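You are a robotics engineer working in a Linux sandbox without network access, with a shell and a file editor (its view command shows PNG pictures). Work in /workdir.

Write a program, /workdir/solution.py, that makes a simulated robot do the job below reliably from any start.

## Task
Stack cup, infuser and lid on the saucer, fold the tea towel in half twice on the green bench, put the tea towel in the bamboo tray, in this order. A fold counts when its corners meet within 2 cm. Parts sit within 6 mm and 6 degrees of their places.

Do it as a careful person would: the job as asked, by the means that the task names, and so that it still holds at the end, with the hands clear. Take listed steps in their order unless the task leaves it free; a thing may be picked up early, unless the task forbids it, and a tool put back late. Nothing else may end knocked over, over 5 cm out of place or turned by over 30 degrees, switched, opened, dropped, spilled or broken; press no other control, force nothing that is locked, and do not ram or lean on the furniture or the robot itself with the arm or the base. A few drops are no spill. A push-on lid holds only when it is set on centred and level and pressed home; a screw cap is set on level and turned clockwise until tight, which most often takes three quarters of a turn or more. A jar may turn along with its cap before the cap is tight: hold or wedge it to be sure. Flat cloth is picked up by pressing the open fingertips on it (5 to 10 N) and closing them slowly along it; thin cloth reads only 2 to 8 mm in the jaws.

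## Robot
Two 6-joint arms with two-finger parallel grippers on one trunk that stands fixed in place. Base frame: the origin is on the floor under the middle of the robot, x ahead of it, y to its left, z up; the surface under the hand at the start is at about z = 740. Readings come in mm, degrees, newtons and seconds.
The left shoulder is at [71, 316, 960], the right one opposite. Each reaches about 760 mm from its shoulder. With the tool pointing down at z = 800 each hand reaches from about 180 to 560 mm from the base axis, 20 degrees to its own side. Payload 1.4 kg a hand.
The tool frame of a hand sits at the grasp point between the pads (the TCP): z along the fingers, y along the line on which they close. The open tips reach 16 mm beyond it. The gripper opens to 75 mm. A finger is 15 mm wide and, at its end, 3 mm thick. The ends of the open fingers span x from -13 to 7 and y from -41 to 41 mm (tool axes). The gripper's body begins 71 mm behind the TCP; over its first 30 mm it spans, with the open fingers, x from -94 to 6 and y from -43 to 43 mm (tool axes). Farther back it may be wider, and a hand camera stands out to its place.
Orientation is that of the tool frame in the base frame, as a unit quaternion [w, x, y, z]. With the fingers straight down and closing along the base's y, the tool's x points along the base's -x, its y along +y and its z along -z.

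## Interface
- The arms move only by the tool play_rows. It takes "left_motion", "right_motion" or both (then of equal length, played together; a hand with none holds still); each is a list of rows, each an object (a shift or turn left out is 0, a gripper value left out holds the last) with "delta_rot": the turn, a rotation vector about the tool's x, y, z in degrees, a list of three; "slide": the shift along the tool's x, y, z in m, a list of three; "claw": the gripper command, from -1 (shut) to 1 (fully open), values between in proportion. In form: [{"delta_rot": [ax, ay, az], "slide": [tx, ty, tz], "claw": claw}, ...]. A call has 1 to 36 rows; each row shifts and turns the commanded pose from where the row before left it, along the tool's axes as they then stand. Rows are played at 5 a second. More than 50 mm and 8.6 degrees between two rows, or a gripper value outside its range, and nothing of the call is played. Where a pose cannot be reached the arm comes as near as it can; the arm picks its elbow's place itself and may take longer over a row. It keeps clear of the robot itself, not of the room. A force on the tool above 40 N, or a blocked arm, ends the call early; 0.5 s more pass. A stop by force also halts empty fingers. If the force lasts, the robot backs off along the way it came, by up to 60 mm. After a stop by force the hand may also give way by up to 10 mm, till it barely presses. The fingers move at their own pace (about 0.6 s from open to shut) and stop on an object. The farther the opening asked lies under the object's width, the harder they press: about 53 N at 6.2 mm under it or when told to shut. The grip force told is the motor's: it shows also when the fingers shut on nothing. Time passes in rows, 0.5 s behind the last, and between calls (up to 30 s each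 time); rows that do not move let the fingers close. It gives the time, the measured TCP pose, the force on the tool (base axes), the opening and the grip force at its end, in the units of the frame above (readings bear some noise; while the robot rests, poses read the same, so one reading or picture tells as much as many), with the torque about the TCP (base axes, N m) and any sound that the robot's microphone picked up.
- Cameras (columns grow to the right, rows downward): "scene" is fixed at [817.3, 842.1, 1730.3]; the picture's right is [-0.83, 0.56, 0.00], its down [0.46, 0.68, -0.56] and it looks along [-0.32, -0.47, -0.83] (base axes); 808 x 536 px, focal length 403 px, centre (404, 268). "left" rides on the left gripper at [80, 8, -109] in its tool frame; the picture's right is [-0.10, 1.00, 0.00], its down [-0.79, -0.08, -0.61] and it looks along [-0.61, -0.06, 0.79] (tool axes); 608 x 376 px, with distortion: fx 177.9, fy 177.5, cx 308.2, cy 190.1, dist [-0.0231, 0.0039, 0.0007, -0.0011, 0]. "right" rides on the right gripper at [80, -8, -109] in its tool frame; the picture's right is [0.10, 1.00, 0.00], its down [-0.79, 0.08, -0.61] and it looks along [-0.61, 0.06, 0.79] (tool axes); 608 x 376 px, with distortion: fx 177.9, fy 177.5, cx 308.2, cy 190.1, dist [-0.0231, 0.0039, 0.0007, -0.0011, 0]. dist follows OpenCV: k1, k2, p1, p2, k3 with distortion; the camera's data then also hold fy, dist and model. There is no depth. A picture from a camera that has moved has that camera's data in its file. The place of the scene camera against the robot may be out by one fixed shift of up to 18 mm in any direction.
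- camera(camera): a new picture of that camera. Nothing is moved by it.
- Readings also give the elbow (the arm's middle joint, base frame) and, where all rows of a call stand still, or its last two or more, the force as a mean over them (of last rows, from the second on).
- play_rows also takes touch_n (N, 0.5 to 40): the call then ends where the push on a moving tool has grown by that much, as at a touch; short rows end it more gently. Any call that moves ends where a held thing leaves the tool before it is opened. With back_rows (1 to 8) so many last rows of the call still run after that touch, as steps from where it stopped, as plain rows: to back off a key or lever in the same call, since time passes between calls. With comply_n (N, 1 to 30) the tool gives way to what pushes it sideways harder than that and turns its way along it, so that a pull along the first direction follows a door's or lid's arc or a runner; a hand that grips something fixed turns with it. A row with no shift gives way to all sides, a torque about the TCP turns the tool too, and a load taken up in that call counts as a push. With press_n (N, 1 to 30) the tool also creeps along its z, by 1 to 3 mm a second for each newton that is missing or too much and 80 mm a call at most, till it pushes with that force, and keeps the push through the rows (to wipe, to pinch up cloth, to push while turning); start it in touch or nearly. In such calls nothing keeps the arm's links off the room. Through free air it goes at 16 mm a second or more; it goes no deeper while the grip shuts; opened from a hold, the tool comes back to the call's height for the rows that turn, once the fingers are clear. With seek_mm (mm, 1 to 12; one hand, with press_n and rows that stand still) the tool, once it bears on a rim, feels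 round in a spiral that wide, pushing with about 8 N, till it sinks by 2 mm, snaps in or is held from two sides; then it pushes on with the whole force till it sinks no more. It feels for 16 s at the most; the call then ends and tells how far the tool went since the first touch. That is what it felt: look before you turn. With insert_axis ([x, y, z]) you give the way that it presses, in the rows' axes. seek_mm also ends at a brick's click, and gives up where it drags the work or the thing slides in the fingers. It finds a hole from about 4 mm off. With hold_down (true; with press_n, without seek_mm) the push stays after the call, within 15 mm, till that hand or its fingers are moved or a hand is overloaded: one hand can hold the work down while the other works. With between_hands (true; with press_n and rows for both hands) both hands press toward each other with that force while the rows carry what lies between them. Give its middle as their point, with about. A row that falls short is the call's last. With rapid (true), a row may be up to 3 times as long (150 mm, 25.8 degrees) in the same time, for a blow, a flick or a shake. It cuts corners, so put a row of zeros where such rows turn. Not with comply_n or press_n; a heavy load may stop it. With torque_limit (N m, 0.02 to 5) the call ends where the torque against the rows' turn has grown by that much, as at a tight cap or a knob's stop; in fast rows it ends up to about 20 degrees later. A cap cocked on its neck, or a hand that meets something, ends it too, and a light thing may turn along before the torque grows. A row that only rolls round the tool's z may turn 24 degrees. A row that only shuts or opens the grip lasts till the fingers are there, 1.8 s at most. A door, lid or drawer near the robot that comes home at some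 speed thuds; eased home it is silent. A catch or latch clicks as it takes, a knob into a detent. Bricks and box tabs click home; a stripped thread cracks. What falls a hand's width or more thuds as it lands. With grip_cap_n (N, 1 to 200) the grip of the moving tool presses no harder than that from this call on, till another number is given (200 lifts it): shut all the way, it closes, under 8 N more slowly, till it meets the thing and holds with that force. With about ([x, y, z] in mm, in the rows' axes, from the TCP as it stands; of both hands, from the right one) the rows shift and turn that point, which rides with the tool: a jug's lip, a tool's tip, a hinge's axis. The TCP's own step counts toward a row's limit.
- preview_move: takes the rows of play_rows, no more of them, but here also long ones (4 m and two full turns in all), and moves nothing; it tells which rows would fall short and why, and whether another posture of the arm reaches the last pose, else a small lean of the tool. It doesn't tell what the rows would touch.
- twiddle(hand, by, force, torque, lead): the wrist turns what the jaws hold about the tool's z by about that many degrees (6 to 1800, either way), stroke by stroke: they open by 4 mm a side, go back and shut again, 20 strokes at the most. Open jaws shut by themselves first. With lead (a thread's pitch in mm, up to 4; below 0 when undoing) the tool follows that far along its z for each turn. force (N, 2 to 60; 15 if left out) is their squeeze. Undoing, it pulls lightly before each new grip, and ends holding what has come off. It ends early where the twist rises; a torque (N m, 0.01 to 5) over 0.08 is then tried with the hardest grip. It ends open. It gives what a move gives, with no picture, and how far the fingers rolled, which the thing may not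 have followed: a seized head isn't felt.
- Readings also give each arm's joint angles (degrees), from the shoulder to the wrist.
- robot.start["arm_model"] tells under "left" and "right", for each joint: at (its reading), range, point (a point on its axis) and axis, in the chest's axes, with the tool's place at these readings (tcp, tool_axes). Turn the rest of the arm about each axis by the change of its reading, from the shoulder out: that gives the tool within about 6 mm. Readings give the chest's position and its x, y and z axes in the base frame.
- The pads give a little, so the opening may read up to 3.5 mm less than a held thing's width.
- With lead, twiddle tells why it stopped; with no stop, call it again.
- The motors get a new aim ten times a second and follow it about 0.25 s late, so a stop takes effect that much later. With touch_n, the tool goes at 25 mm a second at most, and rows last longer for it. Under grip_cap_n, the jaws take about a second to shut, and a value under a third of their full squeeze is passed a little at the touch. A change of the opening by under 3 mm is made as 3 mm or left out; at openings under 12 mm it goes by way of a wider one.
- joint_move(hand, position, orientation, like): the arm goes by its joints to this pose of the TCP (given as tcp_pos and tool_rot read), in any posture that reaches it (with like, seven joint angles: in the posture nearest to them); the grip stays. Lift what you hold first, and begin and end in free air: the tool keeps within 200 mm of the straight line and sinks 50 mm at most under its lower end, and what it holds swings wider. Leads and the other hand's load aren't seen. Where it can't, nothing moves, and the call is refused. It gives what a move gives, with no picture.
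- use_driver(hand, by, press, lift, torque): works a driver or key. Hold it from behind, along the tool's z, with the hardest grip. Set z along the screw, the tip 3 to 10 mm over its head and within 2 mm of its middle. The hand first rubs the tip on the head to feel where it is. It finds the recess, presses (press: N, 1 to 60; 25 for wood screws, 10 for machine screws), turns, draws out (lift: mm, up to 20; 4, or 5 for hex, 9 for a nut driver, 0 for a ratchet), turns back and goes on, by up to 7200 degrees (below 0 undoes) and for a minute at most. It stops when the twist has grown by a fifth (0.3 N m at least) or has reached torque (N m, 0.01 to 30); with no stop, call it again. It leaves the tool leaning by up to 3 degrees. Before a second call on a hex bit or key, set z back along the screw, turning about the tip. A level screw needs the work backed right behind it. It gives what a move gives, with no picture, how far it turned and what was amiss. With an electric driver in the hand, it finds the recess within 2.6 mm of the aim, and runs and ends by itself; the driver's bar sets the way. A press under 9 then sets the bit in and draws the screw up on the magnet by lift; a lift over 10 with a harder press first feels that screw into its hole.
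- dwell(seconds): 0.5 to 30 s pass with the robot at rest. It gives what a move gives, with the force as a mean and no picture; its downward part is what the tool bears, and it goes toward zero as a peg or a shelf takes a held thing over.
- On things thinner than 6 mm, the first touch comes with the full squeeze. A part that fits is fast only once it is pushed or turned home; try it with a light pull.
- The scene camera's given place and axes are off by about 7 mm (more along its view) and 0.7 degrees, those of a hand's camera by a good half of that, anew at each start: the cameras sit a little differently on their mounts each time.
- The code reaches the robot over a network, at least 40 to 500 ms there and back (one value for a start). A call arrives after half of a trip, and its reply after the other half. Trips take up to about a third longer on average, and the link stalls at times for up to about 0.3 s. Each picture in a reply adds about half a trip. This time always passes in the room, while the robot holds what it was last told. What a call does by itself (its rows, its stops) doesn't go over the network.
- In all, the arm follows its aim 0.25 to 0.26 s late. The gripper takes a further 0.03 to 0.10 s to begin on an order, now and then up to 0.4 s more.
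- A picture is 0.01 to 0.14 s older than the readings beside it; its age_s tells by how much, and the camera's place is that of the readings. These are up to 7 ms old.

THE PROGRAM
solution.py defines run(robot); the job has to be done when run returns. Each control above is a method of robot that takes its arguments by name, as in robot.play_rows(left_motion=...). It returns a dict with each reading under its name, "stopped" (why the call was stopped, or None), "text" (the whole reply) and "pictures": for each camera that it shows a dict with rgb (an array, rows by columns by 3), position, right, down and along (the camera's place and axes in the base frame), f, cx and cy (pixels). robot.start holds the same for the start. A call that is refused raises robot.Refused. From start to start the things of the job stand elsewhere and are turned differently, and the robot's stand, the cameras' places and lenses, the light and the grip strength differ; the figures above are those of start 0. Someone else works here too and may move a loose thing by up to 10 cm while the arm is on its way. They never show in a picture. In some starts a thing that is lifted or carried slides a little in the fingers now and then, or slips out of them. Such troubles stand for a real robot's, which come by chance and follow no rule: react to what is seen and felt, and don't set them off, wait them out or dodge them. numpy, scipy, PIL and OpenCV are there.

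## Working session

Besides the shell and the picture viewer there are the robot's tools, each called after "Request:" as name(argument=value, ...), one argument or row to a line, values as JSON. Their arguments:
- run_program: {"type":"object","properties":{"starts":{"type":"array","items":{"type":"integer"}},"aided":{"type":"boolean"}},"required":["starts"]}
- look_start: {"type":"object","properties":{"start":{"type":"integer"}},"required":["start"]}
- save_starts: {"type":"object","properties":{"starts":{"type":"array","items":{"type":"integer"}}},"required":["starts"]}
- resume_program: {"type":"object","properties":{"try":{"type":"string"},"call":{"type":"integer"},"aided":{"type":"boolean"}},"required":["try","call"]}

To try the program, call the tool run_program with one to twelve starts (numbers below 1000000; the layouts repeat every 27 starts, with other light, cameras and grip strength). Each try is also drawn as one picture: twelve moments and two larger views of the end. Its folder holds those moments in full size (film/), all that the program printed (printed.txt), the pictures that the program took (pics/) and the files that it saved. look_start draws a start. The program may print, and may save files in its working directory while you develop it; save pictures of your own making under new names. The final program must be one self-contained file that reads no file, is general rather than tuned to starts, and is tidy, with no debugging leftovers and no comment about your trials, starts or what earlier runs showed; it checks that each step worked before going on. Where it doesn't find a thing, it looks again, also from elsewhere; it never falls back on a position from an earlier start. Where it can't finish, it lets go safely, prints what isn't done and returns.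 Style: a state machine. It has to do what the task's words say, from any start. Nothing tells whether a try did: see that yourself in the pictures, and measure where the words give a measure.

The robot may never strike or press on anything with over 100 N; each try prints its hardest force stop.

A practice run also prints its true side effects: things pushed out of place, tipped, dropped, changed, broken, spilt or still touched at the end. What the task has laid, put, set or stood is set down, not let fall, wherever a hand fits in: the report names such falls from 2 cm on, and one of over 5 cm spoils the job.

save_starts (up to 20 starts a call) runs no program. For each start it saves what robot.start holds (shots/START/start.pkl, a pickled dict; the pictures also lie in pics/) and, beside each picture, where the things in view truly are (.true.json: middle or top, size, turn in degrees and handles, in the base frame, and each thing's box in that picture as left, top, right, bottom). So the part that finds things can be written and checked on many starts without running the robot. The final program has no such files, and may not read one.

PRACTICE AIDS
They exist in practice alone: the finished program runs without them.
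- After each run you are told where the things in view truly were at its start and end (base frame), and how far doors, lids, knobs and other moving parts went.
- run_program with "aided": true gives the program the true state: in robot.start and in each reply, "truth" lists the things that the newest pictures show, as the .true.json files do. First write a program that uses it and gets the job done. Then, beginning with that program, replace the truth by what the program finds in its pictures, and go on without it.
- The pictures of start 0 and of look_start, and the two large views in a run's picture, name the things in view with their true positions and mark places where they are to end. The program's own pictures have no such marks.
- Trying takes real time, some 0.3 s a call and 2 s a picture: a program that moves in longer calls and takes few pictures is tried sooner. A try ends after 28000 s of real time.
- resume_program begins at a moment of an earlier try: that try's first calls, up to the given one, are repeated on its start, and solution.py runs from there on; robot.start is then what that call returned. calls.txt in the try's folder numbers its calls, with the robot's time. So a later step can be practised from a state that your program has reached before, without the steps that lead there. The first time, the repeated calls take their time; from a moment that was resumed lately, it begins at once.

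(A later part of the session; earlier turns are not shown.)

```bash
cd /workdir; ls; ls src dev; wc -l src/*.py
```

```text
dev
pics
runs
shots
solution.py
src
start0
dev:
__pycache__
bak
build.py
cloth.py
cloth_only.py
core.py
ev.py
fit2.py
fit3.py
fitk.py
full.py
g_towel_old.txt
gt.py
gt3.py
hooks.py
lib0.py
plan3.py
queue.txt
rec.py
shape.py
tutil.py
x1.py
x10.py
x2.py
x3_endover.py
x4.py
x5.py
x6.py
x7.py
x8.py
x9.py
xp.py
xq.py
xr.py

src:
a_geometry.py
b_pictures.py
c_parts.py
d_outlines.py
e_body.py
f_stack.py
g_towel.py
h_job.py
  208 src/a_geometry.py
  382 src/b_pictures.py
  170 src/c_parts.py
  113 src/d_outlines.py
  214 src/e_body.py
  273 src/f_stack.py
  441 src/g_towel.py
  129 src/h_job.py
 1930 total
```

```bash
cd /workdir; cat src/g_towel.py
```

```text
# ---------------------------------------------------------------------------- folding

PINCH_OPENING, PINCH_PRESS = 48.0, 7.5
NEAREST_HEM, SPINE_Y = 294.0, 40.0
PINCH_INSET = 35.0
SLACK = 35.0
LEDGE = 3.9
THINNEST = 0.8
OVERRUN = 1.3
# How the first fold may be laid, the best first: turned, with a lean, farther out, farther right.
FIRST_WAYS = sorted(product(range(-15, -46, -6), (0, 12, 24), (0, 25, 50, 75), (0, 25, 50)),
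                    key=lambda way: np.dot(way, (-1, 1.5, 0.3, 0.3)))
SPINE_TILT, LEDGE_TILT, LEDGE_INSET = 22, 28, 2.2
BITE, BITE_HEIGHT, BITE_PRESS = 60.0, 4.0, 14.0
# Stations of a crease on its way down: how far before its end, how high, and the hands' lean.
FIRST_ARC = ((235, 258, 0), (205, 228, 0), (187, 218, 0), (218, 213, 0), (201, 189, 0),
             (140, 150, 0), (75, 95, 0), (42, 50, 0), (30, 24, 0))
SECOND_ARC = ((209, 167, 0), (185, 135, 4), (120, 99, 16), (75, 52, 32), (50, 26, 40),
              (20, 22, 40), (0, 6, 40))
TRAY_ARC = ((274, 278), (259, 234), (207, 211), (120, 153), (54, 81), (25, 35), (0, 14))
LEANS = sorted((0.4 * abs(about) + abs(across) + 1e-3 * (about ** 2 + across ** 2), about, across)
               for about in range(-60, 61, 4) for across in range(-32, 33, 4))
SKEWS = sorted((0.5 * abs(tilt) + abs(yaw), tilt, yaw) for tilt in range(0, 21, 2)
               for yaw in range(-18, 19, 3))


def on_tips(point, height, R):
    """The tool's pose with its fingertips so high over a place."""
    return Pose(at(point, height) - TIP * R[:, 2], R)


def tips(pose):
    return pose.apply([0, 0, TIP])


def raised(poses, height):
    return {hand: pose.shifted(height * UP) for hand, pose in poses.items()}


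def direct(poses):
    return {hand: [pose] for hand, pose in poses.items()}


class Folder:
    """Folds the towel: both hands lift each fold by the ends of its crease and lay it down.

    The first fold leaves a narrow ledge of the lower layer uncovered, so that the second pinch
    gets hold of that layer too."""

    def __init__(self, body, stacker):
        self.body, self.stacker = body, stacker
        self.towel = self.tray = self.size = self.grasps = self.check = None
        self.folds = 0

    @property
    def bench_edge(self):
        return self.body.calibration.bench.p[0] - BENCH_HALF[0]

    @property
    def near_hem(self):
        """How near the towel may lie: on the bench, and with room for a hand beside the trunk."""
        return max(self.bench_edge + 15, NEAREST_HEM)

    @property
    def lane(self):
        """From where to where the bench is free between the tray and the saucer."""
        return self.tray.corners[:, 1].max(), self.stacker.where[SAUCER].p[1] - SAUCER.radius

    def blocks(self):
        if self.tray is None:
            return self.stacker.blocks()
        half = np.ptp(self.tray.corners, axis=0)[:2] / 2
        return self.stacker.blocks() + [Block(self.tray.middle, half, 0.0, BENCH_Z + TRAY_HEIGHT)]

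    def look(self, *names):
        pictures = [self.body.look(name) for name in names or (*HANDS, "scene")]
        for part, pose in self.stacker.where.items():
            part.hide(pictures, pose)
        return pictures

    def find_towel(self, pictures):
        towel = Outline.find(pictures, self.body.calibration.bench, "cloth", 1.0, "blue")
        if towel is None:
            raise Trouble("the towel is not to be seen")
        self.towel = towel
        note("towel", towel)

    def find_tray(self, pictures):
        tray = Outline.find(pictures, self.body.calibration.bench, "wood", TRAY_HEIGHT)
        if tray is None:
            raise Trouble("the tray is not to be seen")
        self.tray = tray
        note("tray", tray)

    def survey(self, ahead=0.0):
        """Find the towel and the tray from above."""
        middle = 0.5 * self.body.calibration.bench.p[1] - 30
        self.body.travel({hand: self.reaching(hand, [310 + ahead, middle + 220 * SIDE[hand]], 220,
                                              pointing_down(-10 * SIDE[hand]), towards(0))
                          for hand in HANDS}, self.blocks(), PINCH_OPENING)
        pictures = self.look()
        self.find_tray(pictures)
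        self.find_towel(pictures)
        if not self.folds:
            self.size = self.towel.size

    def look_again(self):
        """Take new pictures, and make sure that the towel has stayed where it was."""
        pictures = self.look()
        if not self.towel.stays(pictures, 2.0):
            raise Trouble("the towel is not where it was")
        self.towel = self.towel.fit(pictures, "cloth", 1.0, 5.0)
        note("towel", self.towel)
        return dict(zip(HANDS, pictures))

    def reaching(self, hand, point, height, R, axis):
        """The pose in reach that is nearest to the one wished.

        It leans about the given axis rather than across it."""
        for _, about, across in LEANS:
            pose = on_tips(point, height, turn(about * axis) @ turn(across * np.cross(axis, UP)) @ R)
            if self.body.reaches(hand, pose, 24.0 if height < 30 else 12.0):
                return pose
        raise Trouble(f"a place is out of the {hand} hand's reach")

    def touches(self, hand, point, yaw, tilt, room=-3.0):
        """The poses in reach with both fingertips on a point; the nearest to the wish first."""
        for _, more, skew in SKEWS:
            pose = on_tips(point, 0, pointing_down(yaw + skew, tilt + more))
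            if (self.body.reaches(hand, pose)
                    and room_for(hand, pose, PINCH_OPENING, self.stacker.blocks()) > room):
                yield pose

    def touching(self, hand, point, yaw, tilt):
        for pose in self.touches(hand, point, yaw, tilt):
            return pose
        raise Trouble(f"the towel is out of the {hand} hand's reach")

    def press(self, poses, force=PINCH_PRESS):
        """Set the open fingertips on the cloth. Returns the options that keep them pressed."""
        body = self.body
        body.lead(direct(raised(poses, 16)))
        body.settle(raised(poses, 14))
        body.move(direct(raised(poses, 5)), speed=40)
        down = unit(sum(-UP @ pose.R for pose in poses.values()))
        pressing = {"press_n": force, "insert_axis": down.tolist()}
        body.play({hand: [{}] * 6 for hand in poses}, **pressing)
        note("pressed", *(body.pose(hand).p - pose.p for hand, pose in poses.items()))
        return pressing

    def shift_needed(self):
        """How the spread towel has to move for both hands to get at its middle line."""
        towel, (right, left) = self.towel, self.lane
        shift = self.near_hem - towel.point(-1, 0)[0]
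        half = np.ptp(towel.corners[:, 1]) / 2 + 12
        goal = min(max(np.clip(towel.middle[1], -90, 50), right + half), left - half)
        aside = goal - towel.middle[1]
        needed = not -35 < shift < 7 or towel.middle[1] < -130 and aside > 20
        return needed * np.array([shift + 8 * np.sign(shift), aside, 0.0])

    def slide(self, shift):
        """Draw the towel over the bench, with the fingertips pressed on its leading side."""
        body, ahead = self.body, 0.8 * np.sign(shift[0])
        for tilt in range(0, 46, 3):
            poses = {}
            for hand in HANDS:
                point = self.towel.point(ahead, 0.6 * SIDE[hand])
                poses[hand] = on_tips(point, 0, pointing_down(bearing(hand, point), tilt))
            if all(body.reaches(hand, pose.shifted(way), 20) for hand, pose in poses.items()
                   for way in (0 * UP, 50 * UP, shift, shift + 50 * UP)):
                break
        note("slide", shift, tilt)
        body.travel(raised(poses, 50), self.blocks(), PINCH_OPENING)
        self.look_again()
        pressing = self.press(poses)
        apart = {hand: [0, 7 * SIDE[hand], 0] for hand in HANDS}
        body.move({hand: [body.pose(hand).shifted(share * (shift + apart[hand])) for share in (0.5, 1)]
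                   for hand in HANDS}, speed=50, **pressing)
        body.step({hand: 50 * UP for hand in HANDS})

    def laying(self, way, end, arc, leans):
        """The hands' ways from their pinch: up till the towel hangs free, and down along an arc.

        None if they are out of reach, or too near to something."""
        middle, axis = sum(map(tips, self.grasps.values())) / 2, np.cross(UP, way)
        stations = [(middle, 60, 0, 0.2), (middle, arc[0][1] - 50, 0, 1)]
        stations += [(end - before * way, height, lean, 1) for before, height, lean in arc]
        paths, blocks = {hand: [] for hand in HANDS}, self.blocks()
        for (place, height, lean, squared), (hand, grasp) in product(stations, self.grasps.items()):
            spin = rot_z(squared * wrap(heading(way) - 90 * (1 + self.folds) - self.towel.yaw))
            offset = spin @ (tips(grasp) - middle)
            R = turn((lean + leans[hand] * (height > 60)) * axis) @ spin @ grasp.R
            try:
                pose = self.reaching(hand, place + offset + unit(offset), height, R, axis)
            except Trouble:
                return None
            if min(block.gaps(balls(hand, pose, 0.0)).min() for block in blocks) < 3:
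                return None
            paths[hand].append(pose)
        return paths

    def first_ways(self):
        """Ways to lay the first fold so that its spine comes to lie within the left hand's reach."""
        right, left = self.lane
        for yaw, lean, out, aside in FIRST_WAYS:
            way, (x, y, _) = towards(90 + yaw), (rectangle(self.size / 2) @ rot_z(yaw).T).max(0)
            end = np.array([max(NEAREST_HEM + self.size[0] / 2 + out, self.bench_edge + 10 + x),
                            min(max(SPINE_Y, right + 25 + y), left - 135) - aside, 0])
            if (end[1] - y > right
                    and any(self.touches("left", end + 15 * way, yaw - 90, SPINE_TILT, 10.0))):
                note("way", yaw, lean, out, aside)
                yield way, end, FIRST_ARC, {"left": lean, "right": 0}

    def second_ways(self):
        """Ways to lay the second fold toward the robot."""
        y = max(sum(map(tips, self.grasps.values()))[1] / 2, self.lane[0] + 160)
        for aside, out in product((0, -40, 40), (45, 65, 25, 85, 105)):
            yield towards(180), [self.near_hem + out, y + aside, 0], SECOND_ARC, {"left": 0, "right": 0}

    def plan_laying(self, ways):
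        """The first of these ways of laying down that the arms get through, and the hands' paths."""
        for way, *how in ways:
            paths = self.laying(way, *how)
            if paths and self.body.can(paths):
                note("easing", heading(way), how[0], how[2], *([np.degrees(np.arcsin(-p.R[:, 2] @ way)) for p in paths[h]] for h in HANDS))
                return way, paths
        raise Trouble("the arms would be in each other's way")

    def check_pinch(self, poses, pressing, way, surplus):
        """Make sure that the shut fingers have drawn in both sides of every layer, and that the
        side toward way is longer by the surplus."""
        body, towel = self.body, self.towel
        sides = np.sign((towel.corners - towel.middle) @ way)
        seen = Outline(towel.corners - 14 * sides[:, None] * way).fit(self.look(), "cloth", 1.0, 12.0)
        drawn = sides @ (towel.corners - seen.corners) @ way / 2
        off = [2 * (seen.middle - tips(body.pose(hand))) @ way - surplus for hand in HANDS]
        note("PINCHED", [body.opening(hand) for hand in HANDS], off, drawn, seen)
        if min(map(body.opening, HANDS)) < THINNEST or drawn < 16 or max(map(abs, off)) > 24:
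            body.grip(HANDS, PINCH_OPENING, 10.0, **pressing)
            raise Trouble("the pinch did not take the towel well")
        self.grasps = {hand: on_tips(tips(body.pose(hand)), 0, poses[hand].R) for hand in HANDS}

    def pinch_first(self):
        """Pinch up a crease a little to the right of the middle, with one hand behind the other."""
        body, share = self.body, 1 - 2 * PINCH_INSET / self.size[0]
        places = {"left": (-share, -SLACK / self.size[1]), "right": (share, -SLACK / self.size[1])}
        poses = {hand: self.touching(hand, self.towel.point(*places[hand]), self.towel.yaw, tilt)
                 for hand, tilt in zip(HANDS, (25, 32))}
        body.travel({hand: self.reaching(hand, tips(pose) + [0, 45 * SIDE[hand], 0], 85, pose.R, towards(0))
                     for hand, pose in poses.items()}, self.blocks(), PINCH_OPENING)
        checks = []
        for hand, picture in self.look_again().items():
            seen = self.towel.fit([picture], "cloth", 1.0, 4.0)
            poses[hand] = on_tips(seen.point(*places[hand]), 0, poses[hand].R)
            checks.append(cross_section(picture, *seen.side(0.9 * places[hand][0], -1))[1])
        note("aim", *map(tips, poses.values()), checks)
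        if checks == [None, None]:
            raise Trouble("the towel's side is not in view")
        self.check = next(check for check in checks[::-1] if check is not None)
        pressing = self.press(poses)
        body.grip(HANDS, 0, 10.0, **pressing)
        self.check_pinch(poses, pressing, self.towel.side(0, -1)[1], SLACK)

    def ledge(self, picture, origin, inward):
        """How far the lower layer stands out from under the top one; None if that can't be seen."""
        edge = cross_section(picture, origin, inward)[0]
        check = cross_section(picture, origin + edge * inward, inward)[1]
        return None if check is None else (check - self.check + 10) % CHECK_PERIOD - 10

    def lift(self, paths):
        """Lift the pinched towel, and make sure that both hands still hold it."""
        self.body.lead({hand: path[:3] for hand, path in paths.items()}, speed=120)
        note("hang", [self.body.opening(hand) for hand in HANDS])
        if min(map(self.body.opening, HANDS)) < 0.5:
            raise Trouble("the towel has slipped from a hand")

    def release(self, way):
        body = self.body
        body.grip(HANDS, 26)
        body.step({hand: 6 * way + 25 * UP for hand in HANDS})
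        self.grasps = None
        self.folds += 1
        body.withdraw()

    def put_down(self):
        """Lower the hands that hold the towel, and let go of it."""
        body, hands, self.grasps = self.body, list(self.grasps), None
        body.move({hand: [on_tips(tips(body.pose(hand)), TRAY_HEIGHT + 5, body.pose(hand).R)]
                   for hand in hands}, speed=80)
        body.grip(hands, PINCH_OPENING)

    def lay_first(self):
        """Lay the towel down folded, and draw its top layer on until the ledge shows under it."""
        body = self.body
        way, paths = self.plan_laying(self.first_ways())
        self.lift(paths)
        for station in zip(*(path[3:] for path in paths.values())):
            goals = dict(zip(paths, station))
            body.lead(direct(goals), speed=100)
            note("station", *(tips(body.pose(hand)) for hand in HANDS))
        for _ in range(12):
            ledges = {}
            for hand, picture in zip(HANDS, self.look(*HANDS)):
                origin = at(tips(body.pose(hand)), 0) - (self.size[1] - SLACK - 30) / 2 * way
                ledges[hand] = self.ledge(picture, origin + 8 * SIDE[hand] * np.cross(way, UP), way)
            note("!ledge", *ledges.values(), *(tips(body.pose(hand)) for hand in HANDS))
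            known = [ledge for ledge in ledges.values() if ledge is not None]
            if not known or np.mean(known) > LEDGE:
                break
            for hand, ledge in ledges.items():
                if ledge is None or ledge < LEDGE:
                    goals[hand] = goals[hand].shifted(3 * way)
            body.settle(goals, 0.7, 2)
        self.release(way)

    def pinch_second(self):
        """Pinch up the middle of the half towel: on its spine, and on the ledge of its open side."""
        body, towel = self.body, self.towel
        poses = {"left": self.touching("left", towel.point(0, 1), towel.yaw - 90, SPINE_TILT),
                 "right": self.touching("right", towel.point(0, -1), towel.yaw + 90, LEDGE_TILT)}
        body.travel(raised(poses, 50), self.blocks(), PINCH_OPENING)
        insets = {"left": 5.0, "right": LEDGE_INSET - 3}
        for hand, picture in self.look_again().items():
            origin, inward = self.towel.fit([picture], "cloth", 1.0, 4.0).side(0, SIDE[hand])
            edge = cross_section(picture, origin, inward)[0]
            note("side", hand, edge, origin)
            R = poses[hand].R
            poses[hand] = Pose(origin + (edge + insets[hand]) * inward - R @ FINGERTIP[0], R)
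        pressing = self.press_ledge(poses, inward, LEDGE_INSET)
        body.grip(HANDS, 0, 10.0, **pressing)
        for deeper in (1.0, 2.0):
            if body.opening("right") < THINNEST:
                note("!EMPTY", body.opening("left"))
                body.step({"right": 14 * UP})
                body.grip(["right"], PINCH_OPENING, 24.0)
                again = self.press_ledge({"right": poses["right"]}, inward, LEDGE_INSET + deeper)
                body.grip(["right"], 0, 10.0, **again)
        self.check_pinch(poses, pressing, -self.towel.ahead, 0.0)

    def press_ledge(self, poses, inward, inset):
        """Press the hands on the towel, with the lowest corners of the right one's fingertips so
        far inward of its side. Returns the options that keep them pressed."""
        body, R = self.body, poses["right"].R
        for tolerance in np.linspace(0.7, 1.3, 7):
            pressing = self.press(poses)
            picture, corner = self.look("right")[0], body.pose("right").apply(FINGERTIP[0])
            picture.pose = picture.pose.shifted((BENCH_Z + 1 - corner[2]) * UP)
            off = cross_section(picture, at(corner, 0), inward)[0] + inset
            note("corner", off, corner)
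            if abs(off) < tolerance:
                break
            aim = at(corner, 0) + (off - OVERRUN) * inward
            poses = {**poses, "right": Pose(aim - R @ FINGERTIP[0], R)}
        return pressing

    def lay_second(self):
        """Lay the half towel down folded, and draw its layers taut."""
        way, paths = self.plan_laying(self.second_ways())
        self.lift(paths)
        self.body.lead({hand: path[3:-2] for hand, path in paths.items()}, speed=100)
        self.body.lead({hand: path[-2:] for hand, path in paths.items()}, speed=70)
        self.release(way)

    def lies_folded(self):
        """Whether the towel has the size that its folds should give it, within two centimetres."""
        size = self.size / [max(1, self.folds), 2]
        return max(abs(np.r_[self.towel.depths - size[0], self.towel.widths - size[1]])) < 20

    def bite_pose(self, inner, out, R, opening):
        """The tool's pose with one fingertip on top of the towel and the other beside it."""
        lean = turn(min(20, heading([opening + 3, BITE_HEIGHT])) * np.cross(UP, out))
        return on_tips(inner, BITE_HEIGHT, lean @ R).shifted(opening / 2 * lean @ out)

    @property
    def diagonal(self):
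        """The way from the middle of the folded towel to where its four corners meet."""
        return towards(self.towel.yaw - heading(self.size))

    def bite(self):
        """Take the corner where the four corners meet, so that no layer can slide.

        One fingertip pins the layers, and the other sweeps the corner up against it."""
        body, hand, out = self.body, "right", self.diagonal
        inner = self.towel.corners[1] - BITE * out
        R = self.touching(hand, inner + BITE * out, heading(out) + 90, 0).R
        body.travel({hand: self.bite_pose(inner, out, R, BITE + 14).shifted(75 * UP)},
                    self.blocks(), BITE + 14)
        inner = self.towel.fit([self.look_again()[hand]], "cloth", 5.0, 4.0).corners[1] - BITE * out
        note("bite at", inner + BITE * out, self.towel.corners[1])
        pressing = self.press({hand: self.bite_pose(inner, out, R, BITE + 14).shifted(2 * UP)}, BITE_PRESS)
        for _ in range(5):
            widths = np.linspace(body.opening(hand), 0, 1 + max(2, int(body.opening(hand) / 4)))
            poses = [self.bite_pose(inner, out, R, max(width, 6)) for width in widths]
            if not body.play({hand: list(map(row, poses, poses[1:], widths[1:])) + [{}] * 2}, **pressing):
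                break
        note("!BITTEN", body.opening(hand))
        if body.opening(hand) < 1.5:
            body.grip([hand], BITE, 10.0)
            raise Trouble("the fingers did not take the towel's corner")
        self.grasps = {hand: on_tips(inner, 0, R)}

    def carrying(self, point, height, turned):
        """The pose of the hand that holds the towel's corner, with the towel turned by so much."""
        spin, R = rot_z(turned), self.grasps["right"].R
        return self.reaching("right", point, height, spin @ R, spin @ np.cross(UP, self.diagonal))

    def put_in_tray(self):
        """Lift the towel by its corner, and lay it out along the tray's diagonal."""
        body, hand, out = self.body, "right", self.diagonal
        inner, turned = tips(self.grasps[hand]), 0.0
        rise = ((0, 60), (50, 160), (130, TRAY_ARC[0][1]))
        body.lead({hand: [self.carrying(inner - back * out, height, 0) for back, height in rise]},
                  speed=120)
        note("hang", body.opening(hand))
        for _ in range(3):
            about = wrap(self.tray.yaw - self.towel.yaw - 90)
            way = rot_z(about) @ out
            end = self.tray.middle + (norm(self.size) / 4 + 10 - BITE) * way
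            arc = [self.carrying(end - before * way, height, about) for before, height in TRAY_ARC]
            midway = (tips(body.pose(hand)) + tips(arc[0])) / 2
            body.lead({hand: [self.carrying(midway, TRAY_ARC[0][1], (turned + about) / 2), arc[0]]},
                      speed=120)
            turned, pictures = about, self.look("left", "scene")
            note("over", body.opening(hand))
            if self.tray.stays(pictures, TRAY_HEIGHT):
                break
            self.find_tray(pictures)
        body.lead({hand: arc[1:]}, speed=100)
        note("laid", body.opening(hand))
        body.grip([hand], 40, 8.0)
        note("!open")
        self.grasps, last = None, body.pose(hand)
        body.move({hand: [last.shifted(-50 * last.R[:, 2]), last.shifted(150 * UP - 80 * way)]}, speed=120)
        note("!END")

    def lies_in_tray(self):
        """Whether the towel's outline lies within the tray's."""
        local = (self.towel.corners - self.tray.middle) @ rot_z(self.tray.yaw)
        return (abs(local[:, :2]) < self.tray.size / 2).all()
```

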